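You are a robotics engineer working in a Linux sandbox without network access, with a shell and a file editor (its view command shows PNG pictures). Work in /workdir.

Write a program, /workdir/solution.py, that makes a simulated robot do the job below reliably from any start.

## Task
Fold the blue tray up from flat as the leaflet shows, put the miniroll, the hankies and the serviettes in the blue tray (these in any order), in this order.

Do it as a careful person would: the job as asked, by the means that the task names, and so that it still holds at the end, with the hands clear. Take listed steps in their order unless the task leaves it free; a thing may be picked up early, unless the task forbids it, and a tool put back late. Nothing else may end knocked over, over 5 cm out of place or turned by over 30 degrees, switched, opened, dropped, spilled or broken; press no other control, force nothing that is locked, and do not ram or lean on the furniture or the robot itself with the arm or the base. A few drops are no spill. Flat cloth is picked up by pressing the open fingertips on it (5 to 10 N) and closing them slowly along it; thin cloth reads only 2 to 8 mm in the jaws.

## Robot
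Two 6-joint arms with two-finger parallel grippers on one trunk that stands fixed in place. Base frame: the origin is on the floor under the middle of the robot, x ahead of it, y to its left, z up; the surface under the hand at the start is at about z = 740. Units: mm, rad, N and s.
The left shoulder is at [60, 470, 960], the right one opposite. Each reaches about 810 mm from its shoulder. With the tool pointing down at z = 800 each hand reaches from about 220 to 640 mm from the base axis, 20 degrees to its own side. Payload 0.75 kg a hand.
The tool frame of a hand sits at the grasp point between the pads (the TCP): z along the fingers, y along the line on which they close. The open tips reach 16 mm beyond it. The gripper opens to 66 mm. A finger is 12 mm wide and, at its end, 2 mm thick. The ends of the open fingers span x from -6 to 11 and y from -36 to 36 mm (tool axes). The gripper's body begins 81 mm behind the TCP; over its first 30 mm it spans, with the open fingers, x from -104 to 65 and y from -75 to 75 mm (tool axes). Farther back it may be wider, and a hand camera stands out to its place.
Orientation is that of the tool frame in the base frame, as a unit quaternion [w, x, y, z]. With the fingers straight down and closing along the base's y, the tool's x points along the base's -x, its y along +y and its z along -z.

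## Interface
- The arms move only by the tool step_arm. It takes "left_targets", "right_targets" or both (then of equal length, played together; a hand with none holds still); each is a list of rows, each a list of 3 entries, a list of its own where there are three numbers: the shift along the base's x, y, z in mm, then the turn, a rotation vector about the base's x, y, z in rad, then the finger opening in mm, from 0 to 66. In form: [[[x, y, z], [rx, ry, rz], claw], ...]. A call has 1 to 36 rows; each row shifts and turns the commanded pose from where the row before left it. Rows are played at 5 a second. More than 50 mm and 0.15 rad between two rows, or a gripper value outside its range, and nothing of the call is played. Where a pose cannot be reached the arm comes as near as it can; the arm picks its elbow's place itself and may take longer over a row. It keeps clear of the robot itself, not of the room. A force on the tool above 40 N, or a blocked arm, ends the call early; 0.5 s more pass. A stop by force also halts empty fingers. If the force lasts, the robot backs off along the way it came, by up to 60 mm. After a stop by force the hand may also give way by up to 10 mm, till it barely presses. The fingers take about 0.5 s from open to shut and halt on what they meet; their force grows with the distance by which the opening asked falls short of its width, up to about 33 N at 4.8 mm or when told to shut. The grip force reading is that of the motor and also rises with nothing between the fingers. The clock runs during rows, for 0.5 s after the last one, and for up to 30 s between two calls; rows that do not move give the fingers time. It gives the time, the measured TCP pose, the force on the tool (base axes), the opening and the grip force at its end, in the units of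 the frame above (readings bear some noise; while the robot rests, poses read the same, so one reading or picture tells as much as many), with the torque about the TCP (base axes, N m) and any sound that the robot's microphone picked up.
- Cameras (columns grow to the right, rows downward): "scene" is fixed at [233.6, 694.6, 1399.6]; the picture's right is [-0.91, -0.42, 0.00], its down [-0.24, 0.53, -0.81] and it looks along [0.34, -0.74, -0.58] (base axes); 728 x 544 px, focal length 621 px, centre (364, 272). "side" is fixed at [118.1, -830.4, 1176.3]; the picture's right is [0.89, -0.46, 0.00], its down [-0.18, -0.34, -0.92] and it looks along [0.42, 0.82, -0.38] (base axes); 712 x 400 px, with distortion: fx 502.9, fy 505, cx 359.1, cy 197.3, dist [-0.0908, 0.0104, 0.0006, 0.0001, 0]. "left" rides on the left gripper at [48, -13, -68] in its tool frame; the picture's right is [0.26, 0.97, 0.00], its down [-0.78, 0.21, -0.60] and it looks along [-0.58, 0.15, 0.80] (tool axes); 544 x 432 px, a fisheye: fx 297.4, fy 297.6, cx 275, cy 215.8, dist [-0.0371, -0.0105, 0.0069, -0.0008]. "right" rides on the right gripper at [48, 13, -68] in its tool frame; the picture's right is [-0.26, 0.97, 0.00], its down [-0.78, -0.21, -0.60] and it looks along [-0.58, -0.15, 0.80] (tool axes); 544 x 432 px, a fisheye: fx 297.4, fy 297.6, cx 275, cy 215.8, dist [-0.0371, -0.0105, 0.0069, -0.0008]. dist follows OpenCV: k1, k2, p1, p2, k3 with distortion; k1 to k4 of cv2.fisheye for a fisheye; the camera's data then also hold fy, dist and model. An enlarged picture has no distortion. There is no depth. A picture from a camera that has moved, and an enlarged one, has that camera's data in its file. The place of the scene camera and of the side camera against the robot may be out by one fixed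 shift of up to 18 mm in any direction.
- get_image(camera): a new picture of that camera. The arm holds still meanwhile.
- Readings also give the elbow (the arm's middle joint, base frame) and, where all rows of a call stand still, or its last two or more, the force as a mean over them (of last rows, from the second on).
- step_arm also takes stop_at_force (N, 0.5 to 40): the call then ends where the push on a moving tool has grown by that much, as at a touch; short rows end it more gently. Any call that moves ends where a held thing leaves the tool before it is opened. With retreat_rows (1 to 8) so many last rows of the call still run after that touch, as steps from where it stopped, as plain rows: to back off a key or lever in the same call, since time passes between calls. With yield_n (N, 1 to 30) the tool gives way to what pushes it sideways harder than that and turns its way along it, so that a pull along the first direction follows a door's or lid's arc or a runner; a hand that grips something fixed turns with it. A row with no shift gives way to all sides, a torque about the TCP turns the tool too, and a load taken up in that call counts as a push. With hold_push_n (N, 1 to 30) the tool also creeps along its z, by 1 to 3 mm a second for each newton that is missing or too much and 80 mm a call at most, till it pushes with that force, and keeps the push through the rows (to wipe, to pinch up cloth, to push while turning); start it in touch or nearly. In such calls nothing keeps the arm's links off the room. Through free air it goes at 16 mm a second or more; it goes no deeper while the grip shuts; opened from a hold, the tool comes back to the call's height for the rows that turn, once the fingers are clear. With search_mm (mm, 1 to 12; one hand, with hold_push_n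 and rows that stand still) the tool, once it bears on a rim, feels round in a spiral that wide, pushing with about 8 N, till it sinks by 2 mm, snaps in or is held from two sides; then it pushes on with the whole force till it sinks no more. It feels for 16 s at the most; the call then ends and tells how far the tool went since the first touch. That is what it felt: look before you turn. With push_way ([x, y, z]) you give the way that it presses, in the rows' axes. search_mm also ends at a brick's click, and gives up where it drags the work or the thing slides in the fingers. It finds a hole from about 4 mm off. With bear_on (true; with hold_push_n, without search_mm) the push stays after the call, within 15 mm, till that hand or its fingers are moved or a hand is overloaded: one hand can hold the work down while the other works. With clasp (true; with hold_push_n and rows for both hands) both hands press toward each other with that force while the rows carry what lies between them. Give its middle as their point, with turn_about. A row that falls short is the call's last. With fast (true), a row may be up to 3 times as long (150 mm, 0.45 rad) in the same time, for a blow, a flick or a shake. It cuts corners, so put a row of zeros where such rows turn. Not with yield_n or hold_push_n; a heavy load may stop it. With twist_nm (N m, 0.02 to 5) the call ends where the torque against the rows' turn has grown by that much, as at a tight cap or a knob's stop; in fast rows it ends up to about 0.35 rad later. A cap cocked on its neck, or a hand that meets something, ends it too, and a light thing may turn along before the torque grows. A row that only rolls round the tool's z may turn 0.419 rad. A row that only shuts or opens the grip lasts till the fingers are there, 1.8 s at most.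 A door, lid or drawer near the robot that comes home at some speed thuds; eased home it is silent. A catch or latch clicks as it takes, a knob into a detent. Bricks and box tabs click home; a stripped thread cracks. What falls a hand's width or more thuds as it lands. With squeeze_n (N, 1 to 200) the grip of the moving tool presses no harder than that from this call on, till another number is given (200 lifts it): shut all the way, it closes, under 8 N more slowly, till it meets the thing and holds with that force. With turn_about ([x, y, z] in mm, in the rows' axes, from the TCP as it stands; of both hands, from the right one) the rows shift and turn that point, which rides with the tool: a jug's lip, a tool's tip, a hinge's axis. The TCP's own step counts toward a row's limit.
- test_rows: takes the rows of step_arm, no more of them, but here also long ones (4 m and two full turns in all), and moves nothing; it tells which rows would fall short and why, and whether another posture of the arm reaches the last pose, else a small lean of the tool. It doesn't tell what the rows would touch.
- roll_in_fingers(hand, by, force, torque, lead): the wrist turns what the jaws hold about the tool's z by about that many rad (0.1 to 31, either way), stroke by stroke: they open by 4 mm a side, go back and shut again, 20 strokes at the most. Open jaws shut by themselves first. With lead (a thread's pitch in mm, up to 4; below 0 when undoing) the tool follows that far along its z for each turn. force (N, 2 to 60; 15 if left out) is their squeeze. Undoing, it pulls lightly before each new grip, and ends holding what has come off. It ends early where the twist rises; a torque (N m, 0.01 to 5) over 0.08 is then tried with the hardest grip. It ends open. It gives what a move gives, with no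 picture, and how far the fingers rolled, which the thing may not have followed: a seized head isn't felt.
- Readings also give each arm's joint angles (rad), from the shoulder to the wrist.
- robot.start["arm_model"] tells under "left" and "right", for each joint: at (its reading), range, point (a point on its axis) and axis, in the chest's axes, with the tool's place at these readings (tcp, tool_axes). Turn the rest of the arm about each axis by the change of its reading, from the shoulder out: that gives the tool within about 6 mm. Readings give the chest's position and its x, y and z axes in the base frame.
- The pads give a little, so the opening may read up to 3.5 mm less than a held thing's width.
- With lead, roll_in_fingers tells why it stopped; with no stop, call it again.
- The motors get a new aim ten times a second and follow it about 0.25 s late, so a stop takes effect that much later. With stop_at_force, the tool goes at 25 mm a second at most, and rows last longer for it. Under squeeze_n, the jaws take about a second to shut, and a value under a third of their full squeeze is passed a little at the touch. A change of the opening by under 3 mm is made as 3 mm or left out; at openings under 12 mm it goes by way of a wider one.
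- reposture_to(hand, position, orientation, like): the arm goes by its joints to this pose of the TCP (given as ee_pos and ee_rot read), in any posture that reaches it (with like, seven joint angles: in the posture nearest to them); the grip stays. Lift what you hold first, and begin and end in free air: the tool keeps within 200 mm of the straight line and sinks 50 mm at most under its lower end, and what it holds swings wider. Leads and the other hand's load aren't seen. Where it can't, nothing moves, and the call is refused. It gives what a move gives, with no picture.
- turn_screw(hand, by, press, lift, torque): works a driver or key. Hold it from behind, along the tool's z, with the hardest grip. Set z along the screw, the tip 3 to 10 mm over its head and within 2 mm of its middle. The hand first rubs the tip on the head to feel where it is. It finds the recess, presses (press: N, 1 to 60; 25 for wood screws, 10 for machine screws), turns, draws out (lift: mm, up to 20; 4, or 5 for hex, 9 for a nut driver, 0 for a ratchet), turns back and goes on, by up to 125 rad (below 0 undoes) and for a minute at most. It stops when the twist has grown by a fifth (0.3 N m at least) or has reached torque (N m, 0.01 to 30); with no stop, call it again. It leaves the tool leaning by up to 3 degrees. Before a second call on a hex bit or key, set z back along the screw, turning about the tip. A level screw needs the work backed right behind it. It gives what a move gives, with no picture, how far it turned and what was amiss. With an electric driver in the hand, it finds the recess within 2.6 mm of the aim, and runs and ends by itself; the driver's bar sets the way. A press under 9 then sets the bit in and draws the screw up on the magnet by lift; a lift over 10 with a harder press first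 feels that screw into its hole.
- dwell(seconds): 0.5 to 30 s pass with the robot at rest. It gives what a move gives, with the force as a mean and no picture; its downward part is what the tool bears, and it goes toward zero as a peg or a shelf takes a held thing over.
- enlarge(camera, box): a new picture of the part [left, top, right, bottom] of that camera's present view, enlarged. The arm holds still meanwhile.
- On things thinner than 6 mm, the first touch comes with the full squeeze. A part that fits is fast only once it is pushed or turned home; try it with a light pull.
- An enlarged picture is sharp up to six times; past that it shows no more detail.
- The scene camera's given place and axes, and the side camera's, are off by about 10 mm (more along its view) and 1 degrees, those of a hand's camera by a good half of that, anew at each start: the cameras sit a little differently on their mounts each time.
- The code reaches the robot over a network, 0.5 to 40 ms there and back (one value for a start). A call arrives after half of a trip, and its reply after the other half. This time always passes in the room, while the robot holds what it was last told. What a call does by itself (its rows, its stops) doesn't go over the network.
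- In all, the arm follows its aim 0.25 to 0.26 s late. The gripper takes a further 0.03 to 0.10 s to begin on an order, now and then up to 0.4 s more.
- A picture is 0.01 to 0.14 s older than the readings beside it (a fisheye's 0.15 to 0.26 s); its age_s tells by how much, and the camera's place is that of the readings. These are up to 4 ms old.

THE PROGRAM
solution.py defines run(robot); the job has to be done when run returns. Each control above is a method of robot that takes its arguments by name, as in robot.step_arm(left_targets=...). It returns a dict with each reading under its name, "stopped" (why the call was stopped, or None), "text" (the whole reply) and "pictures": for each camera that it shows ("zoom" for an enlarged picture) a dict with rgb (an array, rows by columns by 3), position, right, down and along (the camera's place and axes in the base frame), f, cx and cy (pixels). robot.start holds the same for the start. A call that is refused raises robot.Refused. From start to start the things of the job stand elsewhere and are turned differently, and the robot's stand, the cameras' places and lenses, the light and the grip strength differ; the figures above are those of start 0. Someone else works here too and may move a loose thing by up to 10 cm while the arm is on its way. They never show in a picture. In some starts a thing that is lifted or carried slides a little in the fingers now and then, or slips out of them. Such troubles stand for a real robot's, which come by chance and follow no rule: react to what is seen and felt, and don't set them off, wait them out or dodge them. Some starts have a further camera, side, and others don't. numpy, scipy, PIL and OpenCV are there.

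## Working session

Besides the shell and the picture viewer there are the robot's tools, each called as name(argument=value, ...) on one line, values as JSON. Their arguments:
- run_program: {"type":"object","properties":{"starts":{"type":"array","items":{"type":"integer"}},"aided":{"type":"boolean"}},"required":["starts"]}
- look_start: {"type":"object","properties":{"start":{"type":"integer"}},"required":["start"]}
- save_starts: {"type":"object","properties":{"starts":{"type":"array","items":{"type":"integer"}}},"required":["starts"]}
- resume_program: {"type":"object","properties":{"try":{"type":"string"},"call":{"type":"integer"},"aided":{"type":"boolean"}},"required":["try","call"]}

Start 0 reads:
t: 0.0
left_ee_pos: [329.5, 126.8, 1025.1]
left_ee_rot: [-0.004, 0.002, 1.0, 0.007]
left_contact_force: [-0.2, -0.4, 0.8]
left_ft_torque: [-0.03, 0.0, 0.01]
left_grip_width: 66.0
left_finger_force: 0.1
left_joint angles: [0.906, 0.279, 0.0, 1.316, -0.002, 1.562, 0.901]
left_elbow: [146.0, 359.8, 1232.2]
right_ee_pos: [365.7, -201.0, 1036.0]
right_ee_rot: [-0.005, -0.004, 1.0, -0.004]
right_contact_force: [-0.4, -0.1, 0.0]
right_ft_torque: [-0.02, 0.04, -0.02]
right_grip_width: 66.0
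right_finger_force: 0.0
right_joint angles: [0.721, 0.173, 0.0, 1.431, 0.0, 1.553, 0.714]
right_elbow: [143.1, -396.9, 1245.1]
chest position: [0.2, 0.1, 960.0]
chest axes: [[1.0, 0.0004, 0.0], [-0.0004, 1.0, 0.0], [0.0, 0.0, 1.0]]
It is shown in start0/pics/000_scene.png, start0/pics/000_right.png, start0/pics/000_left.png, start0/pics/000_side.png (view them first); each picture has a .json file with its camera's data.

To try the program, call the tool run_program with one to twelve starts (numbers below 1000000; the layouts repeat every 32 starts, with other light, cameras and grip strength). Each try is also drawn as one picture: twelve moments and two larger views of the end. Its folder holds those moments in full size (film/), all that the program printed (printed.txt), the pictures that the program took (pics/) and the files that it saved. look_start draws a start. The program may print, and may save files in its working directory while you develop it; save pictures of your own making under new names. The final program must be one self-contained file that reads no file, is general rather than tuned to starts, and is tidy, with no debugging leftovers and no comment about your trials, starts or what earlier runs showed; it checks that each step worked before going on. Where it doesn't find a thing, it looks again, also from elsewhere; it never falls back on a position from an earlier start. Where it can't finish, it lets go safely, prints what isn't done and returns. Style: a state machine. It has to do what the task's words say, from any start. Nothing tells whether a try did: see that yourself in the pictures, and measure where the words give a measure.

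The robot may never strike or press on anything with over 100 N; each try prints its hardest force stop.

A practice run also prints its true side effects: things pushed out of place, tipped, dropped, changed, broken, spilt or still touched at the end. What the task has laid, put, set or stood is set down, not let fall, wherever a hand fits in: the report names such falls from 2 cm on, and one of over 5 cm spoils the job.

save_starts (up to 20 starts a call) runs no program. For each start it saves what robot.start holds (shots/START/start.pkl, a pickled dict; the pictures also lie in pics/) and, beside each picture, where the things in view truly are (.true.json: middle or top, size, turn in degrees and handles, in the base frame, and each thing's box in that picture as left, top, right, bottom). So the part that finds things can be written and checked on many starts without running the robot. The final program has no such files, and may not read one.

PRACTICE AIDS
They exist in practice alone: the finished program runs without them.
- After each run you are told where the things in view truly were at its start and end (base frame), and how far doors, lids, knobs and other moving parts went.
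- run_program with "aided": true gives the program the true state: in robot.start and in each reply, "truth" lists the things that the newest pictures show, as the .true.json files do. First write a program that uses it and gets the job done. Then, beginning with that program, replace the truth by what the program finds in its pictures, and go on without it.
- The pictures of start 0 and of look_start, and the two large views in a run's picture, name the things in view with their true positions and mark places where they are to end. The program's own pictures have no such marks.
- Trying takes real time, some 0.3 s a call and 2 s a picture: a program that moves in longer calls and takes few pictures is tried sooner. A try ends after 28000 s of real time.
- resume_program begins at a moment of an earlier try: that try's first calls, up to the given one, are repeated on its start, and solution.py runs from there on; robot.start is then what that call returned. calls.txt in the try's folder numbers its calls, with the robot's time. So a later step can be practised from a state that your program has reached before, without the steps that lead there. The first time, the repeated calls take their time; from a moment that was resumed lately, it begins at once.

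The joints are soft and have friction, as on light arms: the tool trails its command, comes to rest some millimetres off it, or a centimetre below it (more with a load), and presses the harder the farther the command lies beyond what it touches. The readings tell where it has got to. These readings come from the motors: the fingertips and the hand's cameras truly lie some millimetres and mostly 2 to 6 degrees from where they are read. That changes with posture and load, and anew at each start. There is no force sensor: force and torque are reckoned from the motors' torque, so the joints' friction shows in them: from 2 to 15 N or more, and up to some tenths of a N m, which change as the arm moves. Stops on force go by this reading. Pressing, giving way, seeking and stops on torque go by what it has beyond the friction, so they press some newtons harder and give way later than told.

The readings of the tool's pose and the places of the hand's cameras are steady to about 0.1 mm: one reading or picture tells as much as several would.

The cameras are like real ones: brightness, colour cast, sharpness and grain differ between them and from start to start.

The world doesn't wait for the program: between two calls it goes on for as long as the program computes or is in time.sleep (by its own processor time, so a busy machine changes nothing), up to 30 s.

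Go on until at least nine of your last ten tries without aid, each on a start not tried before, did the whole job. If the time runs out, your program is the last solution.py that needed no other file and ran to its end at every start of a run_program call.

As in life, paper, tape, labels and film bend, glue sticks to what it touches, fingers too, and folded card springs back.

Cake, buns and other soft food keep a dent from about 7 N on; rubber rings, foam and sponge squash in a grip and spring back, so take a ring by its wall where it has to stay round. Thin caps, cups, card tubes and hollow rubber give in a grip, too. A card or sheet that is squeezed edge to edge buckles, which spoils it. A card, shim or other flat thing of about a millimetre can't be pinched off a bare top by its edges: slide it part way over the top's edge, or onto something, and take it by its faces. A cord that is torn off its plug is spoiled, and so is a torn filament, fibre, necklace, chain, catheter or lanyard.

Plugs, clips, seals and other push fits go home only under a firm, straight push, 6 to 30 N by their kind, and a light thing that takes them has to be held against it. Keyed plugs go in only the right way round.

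```bash
cd /workdir; ls -laR . | head -50; for f in start0/pics/*.json; do echo $f; cat $f; echo; done; nproc; free -g; python3 -V; pip list 2>/dev/null
```

```text
.:
total 16
drwxr-xr-x  4 agent agent 4096 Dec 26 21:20 .
drwxr-xr-x 22 root  root  4096 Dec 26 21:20 ..
drwxr-xr-x  2 agent agent 4096 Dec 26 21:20 pics
drwxr-xr-x  3 agent agent 4096 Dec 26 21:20 start0

./pics:
total 8
drwxr-xr-x 2 agent agent 4096 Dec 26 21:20 .
drwxr-xr-x 4 agent agent 4096 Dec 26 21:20 ..

./start0:
total 12
drwxr-xr-x 3 agent agent 4096 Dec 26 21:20 .
drwxr-xr-x 4 agent agent 4096 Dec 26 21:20 ..
drwxr-xr-x 2 agent agent 4096 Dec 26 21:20 pics

./start0/pics:
total 1748
drwxr-xr-x 2 agent agent   4096 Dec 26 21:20 .
drwxr-xr-x 3 agent agent   4096 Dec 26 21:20 ..
-rw-r--r-- 1 agent agent    274 Jan  1  1970 000_left.json
-rw-r--r-- 1 agent agent 350049 Jan  1  1970 000_left.png
-rw-r--r-- 1 agent agent    276 Jan  1  1970 000_right.json
-rw-r--r-- 1 agent agent 348897 Jan  1  1970 000_right.png
-rw-r--r-- 1 agent agent    197 Jan  1  1970 000_scene.json
-rw-r--r-- 1 agent agent 619791 Jan  1  1970 000_scene.png
-rw-r--r-- 1 agent agent    275 Jan  1  1970 000_side.json
-rw-r--r-- 1 agent agent 434460 Jan  1  1970 000_side.png
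start0/pics/000_left.json
{"position": [282.4, 112.7, 1093.3], "right": [-0.2548, 0.9669, 0.0146], "down": [0.7809, 0.1968, 0.5928], "along": [0.5703, 0.1624, -0.8052], "f": 297.4, "cx": 275.0, "cy": 215.8, "fy": 297.6, "dist": [-0.0371, -0.0105, 0.0069, -0.0008], "model": "fisheye", "age_s": 0.172}
start0/pics/000_right.json
{"position": [318.8, -187.8, 1104.1], "right": [0.2473, 0.9688, -0.0115], "down": [0.7839, -0.193, 0.5902], "along": [0.5696, -0.1551, -0.8072], "f": 297.4, "cx": 275.0, "cy": 215.8, "fy": 297.6, "dist": [-0.0371, -0.0105, 0.0069, -0.0008], "model": "fisheye", "age_s": 0.184}
start0/pics/000_scene.json
{"position": [233.6, 694.6, 1399.6], "right": [-0.9097, -0.4153, 0.0], "down": [-0.2423, 0.5307, -0.8122], "along": [0.3373, -0.7389, -0.5833], "f": 620.6, "cx": 364.0, "cy": 272.0, "age_s": 0.026}
start0/pics/000_side.json
{"position": [118.1, -830.4, 1176.3], "right": [0.8899, -0.4562, 0.0], "down": [-0.1751, -0.3416, -0.9234], "along": [0.4212, 0.8217, -0.3838], "f": 502.9, "cx": 359.1, "cy": 197.3, "fy": 505.0, "dist": [-0.0908, 0.0104, 0.0006, 0.0001, 0], "model": "radial", "age_s": 0.016}
2
               total        used        free      shared  buff/cache   available
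Mem:               3           0           3           0           0           3
Swap:              0           0           0
Python 3.13.15
```

View /workdir/start0/pics/000_scene.png

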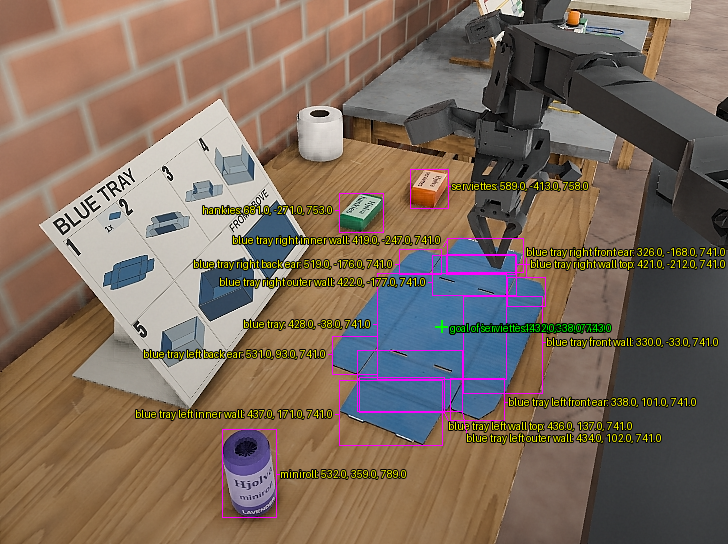

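View /workdir/start0/pics/000_right.png

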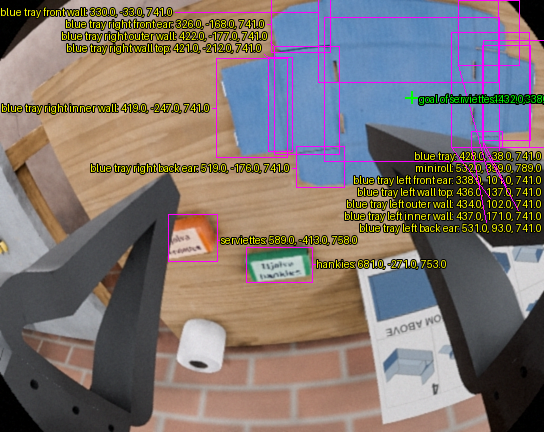

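View /workdir/start0/pics/000_left.png

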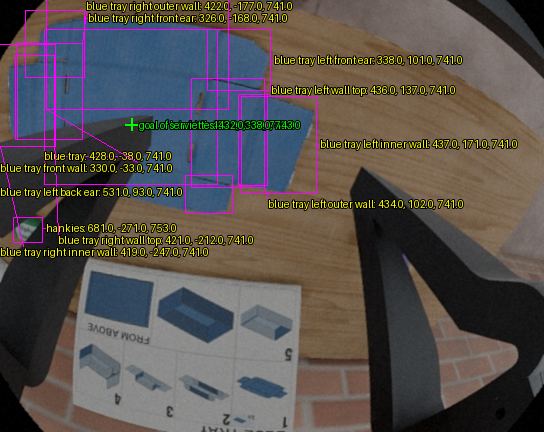

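View /workdir/start0/pics/000_side.png

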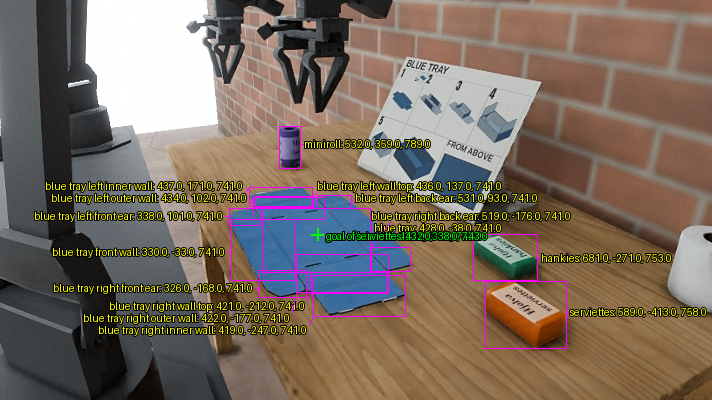

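save_starts(starts=[0,1,2,3,4,5,6,7,8,9,10,11,12,13,14,15,16,17,18,19])

```text
shots/0: start.pkl, pics/000_scene.true.json, pics/000_right.true.json, pics/000_left.true.json, pics/000_side.true.json
shots/1: start.pkl, pics/000_scene.true.json, pics/000_right.true.json, pics/000_left.true.json, pics/000_side.true.json
shots/2: start.pkl, pics/000_scene.true.json, pics/000_right.true.json, pics/000_left.true.json, pics/000_side.true.json
shots/3: start.pkl, pics/000_scene.true.json, pics/000_right.true.json, pics/000_left.true.json, pics/000_side.true.json
shots/4: start.pkl, pics/000_scene.true.json, pics/000_right.true.json, pics/000_left.true.json, pics/000_side.true.json
shots/5: start.pkl, pics/000_scene.true.json, pics/000_right.true.json, pics/000_left.true.json, pics/000_side.true.json
shots/6: start.pkl, pics/000_scene.true.json, pics/000_right.true.json, pics/000_left.true.json, pics/000_side.true.json
shots/7: start.pkl, pics/000_scene.true.json, pics/000_right.true.json, pics/000_left.true.json, pics/000_side.true.json
shots/8: start.pkl, pics/000_scene.true.json, pics/000_right.true.json, pics/000_left.true.json, pics/000_side.true.json
shots/9: start.pkl, pics/000_scene.true.json, pics/000_right.true.json, pics/000_left.true.json, pics/000_side.true.json
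shots/10: start.pkl, pics/000_scene.true.json, pics/000_right.true.json, pics/000_left.true.json, pics/000_side.true.json
shots/11: start.pkl, pics/000_scene.true.json, pics/000_right.true.json, pics/000_left.true.json, pics/000_side.true.json
shots/12: start.pkl, pics/000_scene.true.json, pics/000_right.true.json, pics/000_left.true.json, pics/000_side.true.json
shots/13: start.pkl, pics/000_scene.true.json, pics/000_right.true.json, pics/000_left.true.json, pics/000_side.true.json
shots/14: start.pkl, pics/000_scene.true.json, pics/000_right.true.json, pics/000_left.true.json, pics/000_side.true.json
shots/15: start.pkl, pics/000_scene.true.json, pics/000_right.true.json, pics/000_left.true.json, pics/000_side.true.json
shots/16: start.pkl, pics/000_scene.true.json, pics/000_right.true.json, pics/000_left.true.json, pics/000_side.true.json
shots/17: start.pkl, pics/000_scene.true.json, pics/000_right.true.json, pics/000_left.true.json, pics/000_side.true.json
shots/18: start.pkl, pics/000_scene.true.json, pics/000_right.true.json, pics/000_left.true.json, pics/000_side.true.json
shots/19: start.pkl, pics/000_scene.true.json, pics/000_right.true.json, pics/000_left.true.json, pics/000_side.true.json
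```

save_starts(starts=[20,21,22,23,24,25,26,27,28,29,30,31])

```text
shots/20: start.pkl, pics/000_scene.true.json, pics/000_right.true.json, pics/000_left.true.json, pics/000_side.true.json
shots/21: start.pkl, pics/000_scene.true.json, pics/000_right.true.json, pics/000_left.true.json, pics/000_side.true.json
shots/22: start.pkl, pics/000_scene.true.json, pics/000_right.true.json, pics/000_left.true.json, pics/000_side.true.json
shots/23: start.pkl, pics/000_scene.true.json, pics/000_right.true.json, pics/000_left.true.json, pics/000_side.true.json
shots/24: start.pkl, pics/000_scene.true.json, pics/000_right.true.json, pics/000_left.true.json, pics/000_side.true.json
shots/25: start.pkl, pics/000_scene.true.json, pics/000_right.true.json, pics/000_left.true.json, pics/000_side.true.json
shots/26: start.pkl, pics/000_scene.true.json, pics/000_right.true.json, pics/000_left.true.json, pics/000_side.true.json
shots/27: start.pkl, pics/000_scene.true.json, pics/000_right.true.json, pics/000_left.true.json, pics/000_side.true.json
shots/28: start.pkl, pics/000_scene.true.json, pics/000_right.true.json, pics/000_left.true.json, pics/000_side.true.json
shots/29: start.pkl, pics/000_scene.true.json, pics/000_right.true.json, pics/000_left.true.json, pics/000_side.true.json
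shots/30: start.pkl, pics/000_scene.true.json, pics/000_right.true.json, pics/000_left.true.json, pics/000_side.true.json
shots/31: start.pkl, pics/000_scene.true.json, pics/000_right.true.json, pics/000_left.true.json, pics/000_side.true.json
```

```bash
cd /workdir; ls -R shots/0 shots/1; cat shots/0/pics/000_scene.true.json; python3 -c "
import pickle
d=pickle.load(open('shots/0/start.pkl','rb'))
for k,v in d.items():
    if k=='pictures':
        for c,p in v.items(): print(c,{a:(b if a!='rgb' else b.shape) for a,b in p.items()})
    else: print(k,':',v)
"; python3 -c "import cv2,scipy,numpy,PIL;print(cv2.__version__,scipy.__version__,numpy.__version__,PIL.__version__)"; python3 -c "import mujoco"; python3 -c "import matplotlib"
```

```text
shots/0:
pics
start.pkl

shots/0/pics:
000_left.json
000_left.png
000_left.true.json
000_right.json
000_right.png
000_right.true.json
000_scene.json
000_scene.png
000_scene.true.json
000_side.json
000_side.png
000_side.true.json

shots/1:
pics
start.pkl

shots/1/pics:
000_left.json
000_left.png
000_left.true.json
000_right.json
000_right.png
000_right.true.json
000_scene.json
000_scene.png
000_scene.true.json
000_side.json
000_side.png
000_side.true.json
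{"time_s": 0.0, "things": [{"name": "blue tray", "centre": [428.0, -38.0, 741.0], "size": [216.0, 133.0, 3.0], "yaw": -92.0, "tilt": 0, "foot_top_z": [740.0, 743.0], "box": [377, 273, 506, 379]}, {"name": "miniroll", "centre": [532.0, 359.0, 789.0], "size": [52.0, 52.0, 98.0], "yaw": -37.0, "tilt": 0, "foot_top_z": [740.0, 838.0], "box": [222, 429, 276, 517]}, {"name": "blue tray inside", "top": [432.0, -38.0, 743.0], "size": [172.0, 106.0], "yaw": -92.0}, {"name": "hankies", "centre": [681.0, -271.0, 753.0], "size": [105.0, 50.0, 26.0], "yaw": 89.0, "tilt": 0, "foot_top_z": [740.0, 766.0], "box": [339, 193, 383, 232]}, {"name": "serviettes", "centre": [589.0, -413.0, 758.0], "size": [100.0, 52.0, 36.0], "yaw": 93.0, "tilt": 0, "foot_top_z": [740.0, 776.0], "box": [410, 169, 448, 208]}, {"name": "blue tray left front ear", "centre": [338.0, 101.0, 741.0], "handles": [[343.0, 126.0, 741.0]], "moves": "turns", "axis": [1.0, -0.04, 0.0], "pivot": [334.0, 71.0, 741.0], "now": 0.0, "shut_open": [90.0, 0.0], "box": [450, 378, 504, 420]}, {"name": "blue tray right wall top", "centre": [421.0, -212.0, 741.0], "moves": "turns", "axis": [-1.0, 0.04, 0.0], "pivot": [421.0, -209.0, 741.0], "now": 0.0, "shut_open": [90.0, 0.0], "box": [446, 254, 515, 274]}, {"name": "blue tray right front ear", "centre": [326.0, -168.0, 741.0], "handles": [[329.0, -193.0, 741.0]], "moves": "turns", "axis": [-1.0, 0.04, 0.0], "pivot": [325.0, -138.0, 741.0], "now": 0.0, "shut_open": [90.0, 0.0], "box": [507, 277, 545, 306]}, {"name": "blue tray right outer wall", "centre": [422.0, -177.0, 741.0], "moves": "turns", "axis": [-1.0, 0.04, 0.0], "pivot": [424.0, -146.0, 741.0], "now": 0.0, "shut_open": [90.0, 0.0], "box": [432, 255, 516, 295]}, {"name": "blue tray left wall top", "centre": [436.0, 137.0, 741.0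], "moves": "turns", "axis": [1.0, -0.04, 0.0], "pivot": [436.0, 134.0, 741.0], "now": 0.0, "shut_open": [90.0, 0.0], "box": [359, 377, 444, 412]}, {"name": "blue tray right inner wall", "centre": [419.0, -247.0, 741.0], "handles": [[418.0, -270.0, 741.0]], "moves": "turns", "axis": [-1.0, 0.04, 0.0], "pivot": [421.0, -216.0, 741.0], "now": 0.0, "shut_open": [90.0, 0.0], "box": [447, 238, 523, 272]}, {"name": "blue tray left outer wall", "centre": [434.0, 102.0, 741.0], "moves": "turns", "axis": [1.0, -0.04, 0.0], "pivot": [433.0, 71.0, 741.0], "now": 0.0, "shut_open": [90.0, 0.0], "box": [357, 350, 462, 411]}, {"name": "blue tray left inner wall", "centre": [437.0, 171.0, 741.0], "handles": [[438.0, 195.0, 741.0]], "moves": "turns", "axis": [1.0, -0.04, 0.0], "pivot": [436.0, 140.0, 741.0], "now": 0.0, "shut_open": [90.0, 0.0], "box": [339, 380, 442, 445]}, {"name": "blue tray front wall", "centre": [330.0, -33.0, 741.0], "moves": "turns", "axis": [0.04, 1.0, 0.0], "pivot": [362.0, -35.0, 741.0], "now": 0.0, "shut_open": [90.0, 0.0], "box": [463, 296, 542, 393]}, {"name": "blue tray right back ear", "centre": [519.0, -176.0, 741.0], "handles": [[514.0, -201.0, 741.0]], "moves": "turns", "axis": [-1.0, 0.04, 0.0], "pivot": [522.0, -147.0, 741.0], "now": 0.0, "shut_open": [90.0, 0.0], "box": [399, 249, 441, 274]}, {"name": "blue tray left back ear", "centre": [531.0, 93.0, 741.0], "handles": [[528.0, 118.0, 741.0]], "moves": "turns", "axis": [1.0, -0.04, 0.0], "pivot": [532.0, 63.0, 741.0], "now": 0.0, "shut_open": [90.0, 0.0], "box": [332, 336, 377, 374]}]}stopped : None
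text : t: 0.0
left_ee_pos: [329.5, 126.8, 1025.1]
left_ee_rot: [-0.004, 0.002, 1.0, 0.007]
left_contact_force: [-0.2, -0.4, 0.8]
left_ft_torque: [-0.03, 0.0, 0.01]
left_grip_width: 66.0
left_finger_force: 0.1
left_joint angles: [0.906, 0.279, 0.0, 1.316, -0.002, 1.562, 0.901]
left_elbow: [146.0, 359.8, 1232.2]
right_ee_pos: [365.7, -201.0, 1036.0]
right_ee_rot: [-0.005, -0.004, 1.0, -0.004]
right_contact_force: [-0.4, -0.1, 0.0]
right_ft_torque: [-0.02, 0.04, -0.02]
right_grip_width: 66.0
right_finger_force: 0.0
right_joint angles: [0.721, 0.173, 0.0, 1.431, 0.0, 1.553, 0.714]
right_elbow: [143.1, -396.9, 1245.1]
chest position: [0.2, 0.1, 960.0]
chest axes: [[1.0, 0.0004, 0.0], [-0.0004, 1.0, 0.0], [0.0, 0.0, 1.0]]
t : 0.0
left_ee_pos : [329.5, 126.8, 1025.1]
left_ee_rot : [-0.004, 0.002, 1.0, 0.007]
left_contact_force : [-0.2, -0.4, 0.8]
left_ft_torque : [-0.03, 0.0, 0.01]
left_grip_width : 66.0
left_finger_force : 0.1
left_joint angles : [0.906, 0.279, 0.0, 1.316, -0.002, 1.562, 0.901]
left_elbow : [146.0, 359.8, 1232.2]
right_ee_pos : [365.7, -201.0, 1036.0]
right_ee_rot : [-0.005, -0.004, 1.0, -0.004]
right_contact_force : [-0.4, -0.1, 0.0]
right_ft_torque : [-0.02, 0.04, -0.02]
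right_grip_width : 66.0
right_finger_force : 0.0
right_joint angles : [0.721, 0.173, 0.0, 1.431, 0.0, 1.553, 0.714]
right_elbow : [143.1, -396.9, 1245.1]
chest position : [0.2, 0.1, 960.0]
chest axes : [[1.0, 0.0004, 0.0], [-0.0004, 1.0, 0.0], [0.0, 0.0, 1.0]]
scene {'position': array([ 233.6,  694.6, 1399.6]), 'right': array([-0.9097, -0.4153,  0.    ]), 'down': array([-0.2423,  0.5307, -0.8122]), 'along': array([ 0.3373, -0.7389, -0.5833]), 'f': 620.6, 'cx': 364.0, 'cy': 272.0, 'age_s': 0.026, 'rgb': (544, 728, 3)}
right {'position': array([ 318.8, -187.8, 1104.1]), 'right': array([ 0.2473,  0.9688, -0.0115]), 'down': array([ 0.7839, -0.193 ,  0.5902]), 'along': array([ 0.5696, -0.1551, -0.8072]), 'f': 297.4, 'cx': 275.0, 'cy': 215.8, 'fy': 297.6, 'dist': array([-0.0371, -0.0105,  0.0069, -0.0008]), 'model': 'fisheye', 'age_s': 0.184, 'rgb': (432, 544, 3)}
left {'position': array([ 282.4,  112.7, 1093.3]), 'right': array([-0.2548,  0.9669,  0.0146]), 'down': array([0.7809, 0.1968, 0.5928]), 'along': array([ 0.5703,  0.1624, -0.8052]), 'f': 297.4, 'cx': 275.0, 'cy': 215.8, 'fy': 297.6, 'dist': array([-0.0371, -0.0105,  0.0069, -0.0008]), 'model': 'fisheye', 'age_s': 0.172, 'rgb': (432, 544, 3)}
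side {'position': array([ 118.1, -830.4, 1176.3]), 'right': array([ 0.8899, -0.4562,  0.    ]), 'down': array([-0.1751, -0.3416, -0.9234]), 'along': array([ 0.4212,  0.8217, -0.3838]), 'f': 502.9, 'cx': 359.1, 'cy': 197.3, 'fy': 505.0, 'dist': array([-0.0908,  0.0104,  0.0006,  0.0001,  0.    ]), 'model': 'radial', 'age_s': 0.016, 'rgb': (400, 712, 3)}
arm_model : {'left': {'at': [0.90583, 0.2789, 0.0, 1.31598, -0.00105, 1.56294, 0.90111], 'range': [[-3.05433, 3.05433], [-1.81514, 1.22173], [0.0, 0.0], [0.03491, 3.10669], [-3.05433, 3.05433], [-1.8326, 2.19911], [-3.05433, 3.05433]], 'point': [[60.0, 470.0, -48.0], [60.0, 470.0, 0.0], [60.0, 470.0, 0.0], [146.3, 360.0, 272.0], [269.7, 202.6, 267.2], [331.3, 124.0, 264.8], [330.4, 125.4, 160.1]], 'axis': [[0.0, 0.0, -1.0], [0.7869, 0.6171, 0.0], [0.0, 0.0, 0.0], [0.7869, 0.6171, 0.0], [-0.6169, 0.7867, 0.024], [0.7869, 0.617, 0.0011], [0.009, -0.0133, 0.9999]], 'slides': [False, False, False, False, False, False, False], 'tcp': [329.6, 126.6, 65.1], 'tool_axes': [[-1.0, 0.0038, 0.0083], [0.0039, 0.9999, 0.0133], [-0.0082, 0.0133, -0.9999]]}, 'right': {'at': [0.721, 0.17226, 0.0, 1.43082, 0.0007, 1.55264, 0.71384], 'range': [[-3.05433, 3.05433], [-1.81514, 1.22173], [0.0, 0.0], [0.03491, 3.10669], [-3.05433, 3.05433], [-1.8326, 2.19911], [-3.05433, 3.05433]], 'point': [[60.0, -470.0, -48.1], [60.0, -470.0, 0.0], [60.0, -470.0, 0.0], [142.7, -397.3, 285.4], [292.8, -265.4, 278.9], [367.9, -199.4, 275.7], [366.7, -200.3, 170.9]], 'axis': [[0.0, 0.0, 1.0], [-0.6602, 0.7511, 0.0], [0.0, 0.0, 0.0], [-0.6602, 0.7511, 0.0], [0.7507, 0.6598, -0.0323], [-0.6602, 0.7511, 0.0006], [-0.011, -0.0088, -0.9999]], 'slides': [False, False, False, False, False, False, False], 'tcp': [365.8, -201.2, 75.9], 'tool_axes': [[-0.9999, -0.0064, 0.0103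], [-0.0064, 0.9999, -0.0088], [-0.0102, -0.0088, -0.9999]]}}
4.12.0 1.16.1 2.3.5 12.3.0Traceback (most recent call last):
  File "<string>", line 1, in <module>
    import matplotlib
ModuleNotFoundError: No module named 'matplotlib'
```

```bash
cd /workdir; mkdir -p my; python3 -c "
from PIL import Image
ims=[Image.open(f'shots/{s}/pics/000_scene.png') for s in range(32)]
for k in range(2):
  M=Image.new('RGB',(4*480,4*360))
  for i in range(16):
    M.paste(ims[k*16+i].resize((480,360)),((i%4)*480,(i//4)*360))
  M.save(f'my/m{k}.png')
print([im.size for im in ims])
"
```

```text
[(728, 544), (728, 544), (728, 544), (728, 544), (728, 544), (728, 544), (728, 544), (728, 544), (728, 544), (728, 544), (728, 544), (728, 544), (728, 544), (728, 544), (728, 544), (728, 544), (728, 544), (728, 544), (728, 544), (728, 544), (728, 544), (728, 544), (728, 544), (728, 544), (728, 544), (728, 544), (728, 544), (728, 544), (728, 544), (728, 544), (728, 544), (728, 544)]
```

View /workdir/my/m0.png

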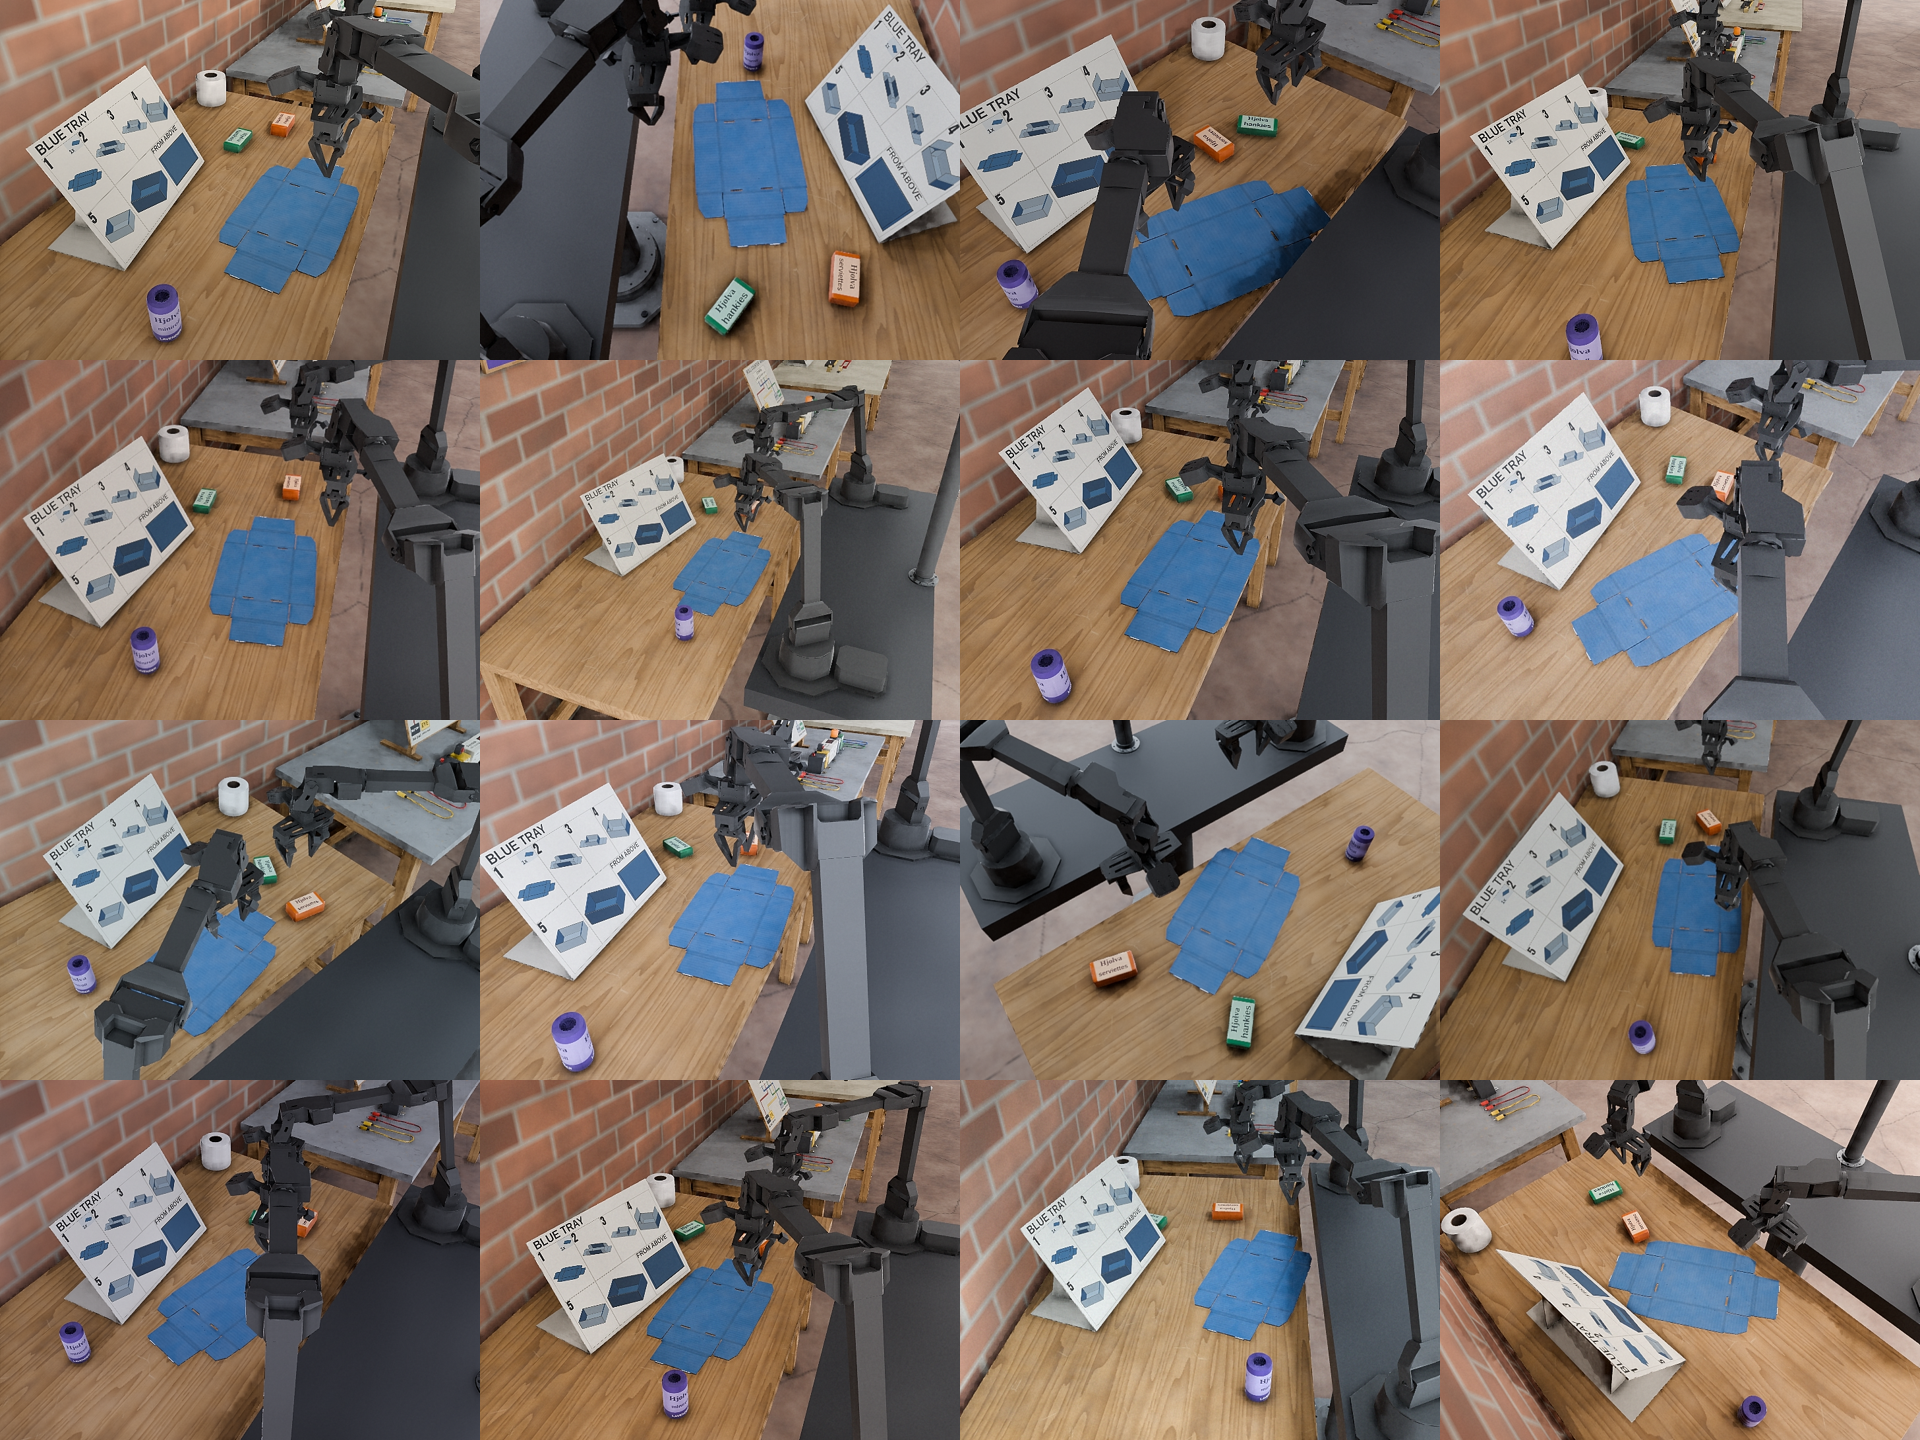

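View /workdir/my/m1.png

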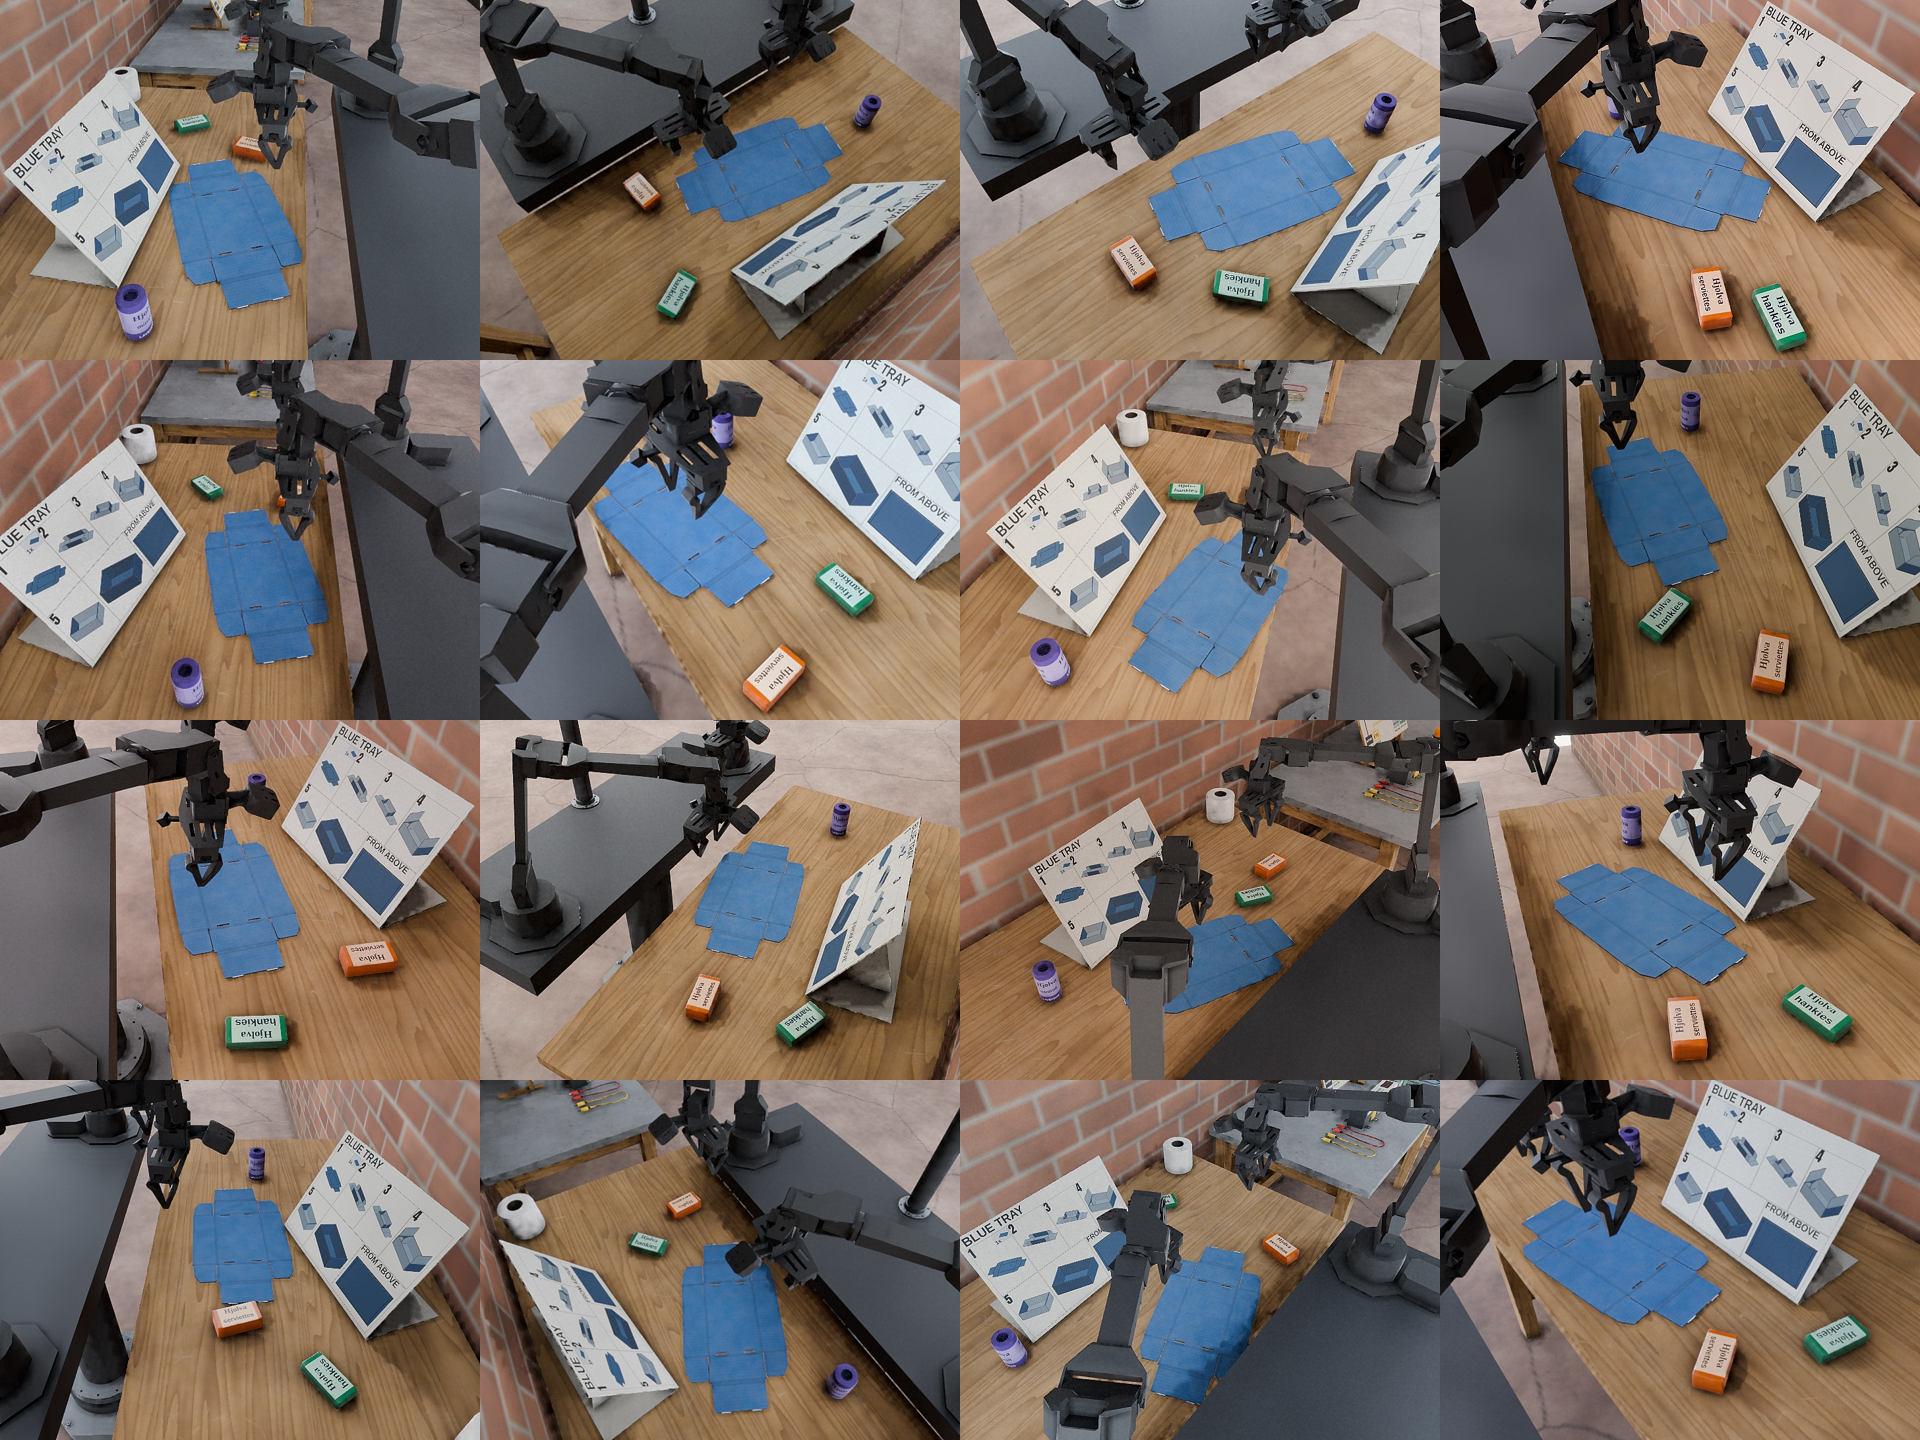

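```bash
cd /workdir; cat > solution.py <<'E'
import numpy as np
from PIL import Image
def run(robot):
    def z(cam,box,name):
        r=robot.enlarge(camera=cam,box=box)
        p=r['pictures']['zoom']
        print(name,{k:(v if k!='rgb' else v.shape) for k,v in p.items()})
        print(r['text'])
    z('side',[350,50,550,230],'a')
    z('scene',[30,90,330,420],'b')
    z('scene',[320,230,560,450],'c')
    z('left',[70,250,310,432],'d')
    z('left',[0,0,330,230],'e')
    z('right',[200,0,544,230],'f')
    z('side',[220,170,420,330],'g')
    z('side',[300,260,420,330],'h')
    z('scene',[330,370,450,450],'i')
    print([m for m in dir(robot) if not m.startswith('_')])
E
```

```text
(no output)
```

run_program(starts=[0], aided=true)

```text
start 0: the program ran to its end; ended at 0 s after 9 calls; force stops 0; side effects: none; picture: runs/003_start0/film.png
truly, at the start (base frame, mm): blue tray middle [428.0, -38.0, 741.0], turned -92.0 degrees; miniroll middle [532.0, 359.0, 789.0], turned -37.0 degrees; blue tray inside top [432.0, -38.0, 743.0], turned -92.0 degrees; hankies middle [681.0, -271.0, 753.0], turned 89.0 degrees; serviettes middle [589.0, -413.0, 758.0], turned 93.0 degrees; blue tray left front ear middle [338.0, 101.0, 741.0], turned to 0.0 degrees (shut 90.0, open 0.0); blue tray right wall top middle [421.0, -212.0, 741.0], turned to 0.0 degrees (shut 90.0, open 0.0); blue tray right front ear middle [326.0, -168.0, 741.0], turned to 0.0 degrees (shut 90.0, open 0.0); blue tray right outer wall middle [422.0, -177.0, 741.0], turned to 0.0 degrees (shut 90.0, open 0.0); blue tray left wall top middle [436.0, 137.0, 741.0], turned to 0.0 degrees (shut 90.0, open 0.0); blue tray right inner wall middle [419.0, -247.0, 741.0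], turned to 0.0 degrees (shut 90.0, open 0.0); blue tray left outer wall middle [434.0, 102.0, 741.0], turned to 0.0 degrees (shut 90.0, open 0.0); blue tray left inner wall middle [437.0, 171.0, 741.0], turned to 0.0 degrees (shut 90.0, open 0.0); blue tray front wall middle [330.0, -33.0, 741.0], turned to 0.0 degrees (shut 90.0, open 0.0); blue tray right back ear middle [519.0, -176.0, 741.0], turned to 0.0 degrees (shut 90.0, open 0.0); blue tray left back ear middle [531.0, 93.0, 741.0], turned to 0.0 degrees (shut 90.0, open 0.0)
truly, at the end (base frame, mm): blue tray middle [428.0, -38.0, 741.0], turned -92.0 degrees; miniroll middle [532.0, 359.0, 789.0], turned -37.0 degrees; blue tray inside top [432.0, -38.0, 743.0], turned -92.0 degrees; hankies middle [681.0, -271.0, 753.0], turned 89.0 degrees; serviettes middle [589.0, -413.0, 758.0], turned 93.0 degrees; blue tray left front ear middle [338.0, 101.0, 741.0], turned to 0.0 degrees (shut 90.0, open 0.0); blue tray right wall top middle [421.0, -212.0, 741.0], turned to 0.0 degrees (shut 90.0, open 0.0); blue tray right front ear middle [326.0, -168.0, 741.0], turned to 0.0 degrees (shut 90.0, open 0.0); blue tray right outer wall middle [422.0, -177.0, 741.0], turned to 0.0 degrees (shut 90.0, open 0.0); blue tray left wall top middle [436.0, 137.0, 741.0], turned to 0.0 degrees (shut 90.0, open 0.0); blue tray right inner wall middle [419.0, -247.0, 741.0], turned to 0.0 degrees (shut 90.0, open 0.0); blue tray left outer wall middle [434.0, 102.0, 741.0], turned to 0.0 degrees (shut 90.0, open 0.0); blue tray left inner wall middle [437.0, 171.0, 741.0], turned to 0.0 degrees (shut 90.0, open 0.0); blue tray front wall middle [330.0, -33.0, 741.0], turned to 0.0 degrees (shut 90.0, open 0.0); blue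 tray right back ear middle [519.0, -176.0, 741.0], turned to 0.0 degrees (shut 90.0, open 0.0); blue tray left back ear middle [531.0, 93.0, 741.0], turned to 0.0 degrees (shut 90.0, open 0.0)
truly, parts that move: blue tray left front ear turns from 90 (shut) to 0 (open) degrees: 0 at the start, 0 to 0 on the way, 0 at the end; blue tray right wall top turns from 90 (shut) to 0 (open) degrees: 0 at the start, 0 to 0 on the way, 0 at the end; blue tray right front ear turns from 90 (shut) to 0 (open) degrees: 0 at the start, 0 to 0 on the way, 0 at the end; blue tray right outer wall turns from 90 (shut) to 0 (open) degrees: 0 at the start, 0 to 0 on the way, 0 at the end; blue tray left wall top turns from 90 (shut) to 0 (open) degrees: 0 at the start, 0 to 0 on the way, 0 at the end; blue tray right inner wall turns from 90 (shut) to 0 (open) degrees: 0 at the start, 0 to 0 on the way, 0 at the end; blue tray left outer wall turns from 90 (shut) to 0 (open) degrees: 0 at the start, 0 to 0 on the way, 0 at the end; blue tray left inner wall turns from 90 (shut) to 0 (open) degrees: 0 at the start, 0 to 0 on the way, 0 at the end
 3)}
2.17 times; it has an f, cx and cy of its own
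b {'position': array([ 233.6,  694.6, 1399.6]), 'right': array([-0.9097, -0.4153,  0.    ]), 'down': array([-0.2423,  0.5307, -0.8122]), 'along': array([ 0.3373, -0.7389, -0.5833]), 'f': 1023.1, 'cx': 600.0, 'cy': 300.0, 'age_s': 0.04, 'rgb': (544, 728, 3)}
1.65 times; it has an f, cx and cy of its own
c {'position': array([ 233.6,  694.6, 1399.6]), 'right': array([-0.9097, -0.4153,  0.    ]), 'down': array([-0.2423,  0.5307, -0.8122]), 'along': array([ 0.3373, -0.7389, -0.5833]), 'f': 1534.6, 'cx': 176.1, 'cy': 103.9, 'age_s': 0.026, 'rgb': (544, 728, 3)}
2.47 times; it has an f, cx and cy of its own
d {'position': array([ 282.4,  112.6, 1093.3]), 'right': array([-0.2544,  0.967 ,  0.0147]), 'down': array([0.781 , 0.1965, 0.5928]), 'along': array([ 0.5704,  0.1622, -0.8052]), 'f': 403.7, 'cx': 483.3, 'cy': -6.6, 'age_s': 0.192, 'rgb': (544, 544, 3)}
1.36 times; it has an f, cx and cy of its own
e {'position': array([ 282.4,  112.6, 1093.3]), 'right': array([-0.2544,  0.967 ,  0.0147]), 'down': array([0.781 , 0.1965, 0.5928]), 'along': array([ 0.5704,  0.1622, -0.8052]), 'f': 228.3, 'cx': 489.4, 'cy': 489.4, 'age_s': 0.168, 'rgb': (544, 544, 3)}
0.77 times; it has an f, cx and cy of its own
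f {'position': array([ 318.8, -188. , 1104.1]), 'right': array([ 0.2477,  0.9687, -0.0115]), 'down': array([ 0.7838, -0.1933,  0.5902]), 'along': array([ 0.5695, -0.1553, -0.8072]), 'f': 219.8, 'cx': 72.4, 'cy': 471.2, 'age_s': 0.178, 'rgb': (544, 544, 3)}
0.74 times; it has an f, cx and cy of its own
g {'position': array([ 118.1, -830.4, 1176.3]), 'right': array([ 0.8899, -0.4562,  0.    ]), 'down': array([-0.1751, -0.3416, -0.9234]), 'along': array([ 0.4212,  0.8217, -0.3838]), 'f': 1240.2, 'cx': 454.1, 'cy': 67.5, 'age_s': 0.03, 'rgb': (398, 712, 3)}
2.47 times; it has an f, cx and cy of its own
h {'position': array([ 118.1, -830.4, 1176.3]), 'right': array([ 0.8899, -0.4562,  0.    ]), 'down': array([-0.1751, -0.3416, -0.9234]), 'along': array([ 0.4212,  0.8217, -0.3838]), 'f': 2835.8, 'cx': 350.9, 'cy': -352.7, 'age_s': 0.017, 'rgb': (398, 712, 3)}
5.64 times; it has an f, cx and cy of its own
i {'position': array([ 233.6,  694.6, 1399.6]), 'right': array([-0.9097, -0.4153,  0.    ]), 'down': array([-0.2423,  0.5307, -0.8122]), 'along': array([ 0.3373, -0.7389, -0.5833]), 'f': 3765.1, 'cx': 206.3, 'cy': -565.2, 'age_s': 0.047, 'rgb': (544, 728, 3)}
6.07 times; it has an f, cx and cy of its own
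['Refused', 'start']
```

```bash
cd /workdir; ls -R runs/003_start0; cat runs/003_start0/calls.txt
```

```text
runs/003_start0:
calls.txt
film
film.png
pics
printed.txt
solution.py

runs/003_start0/film:
00_0s.png
01_0s.png
02_0s.png
03_0s.png
04_0s.png
05_0s.png
06_0s.png
07_0s.png
08_0s.png
09_0s.png
10_0s.png
11_0s.png

runs/003_start0/pics:
000_left.json
000_left.png
000_right.json
000_right.png
000_scene.json
000_scene.png
000_side.json
000_side.png
001_zoom.json
001_zoom.png
002_zoom.json
002_zoom.png
003_zoom.json
003_zoom.png
004_zoom.json
004_zoom.png
005_zoom.json
005_zoom.png
006_zoom.json
006_zoom.png
007_zoom.json
007_zoom.png
008_zoom.json
008_zoom.png
009_zoom.json
009_zoom.png
1 0.1 s enlarge
2 0.1 s enlarge
3 0.1 s enlarge
4 0.1 s enlarge
5 0.1 s enlarge
6 0.2 s enlarge
7 0.2 s enlarge
8 0.2 s enlarge
9 0.2 s enlarge
```

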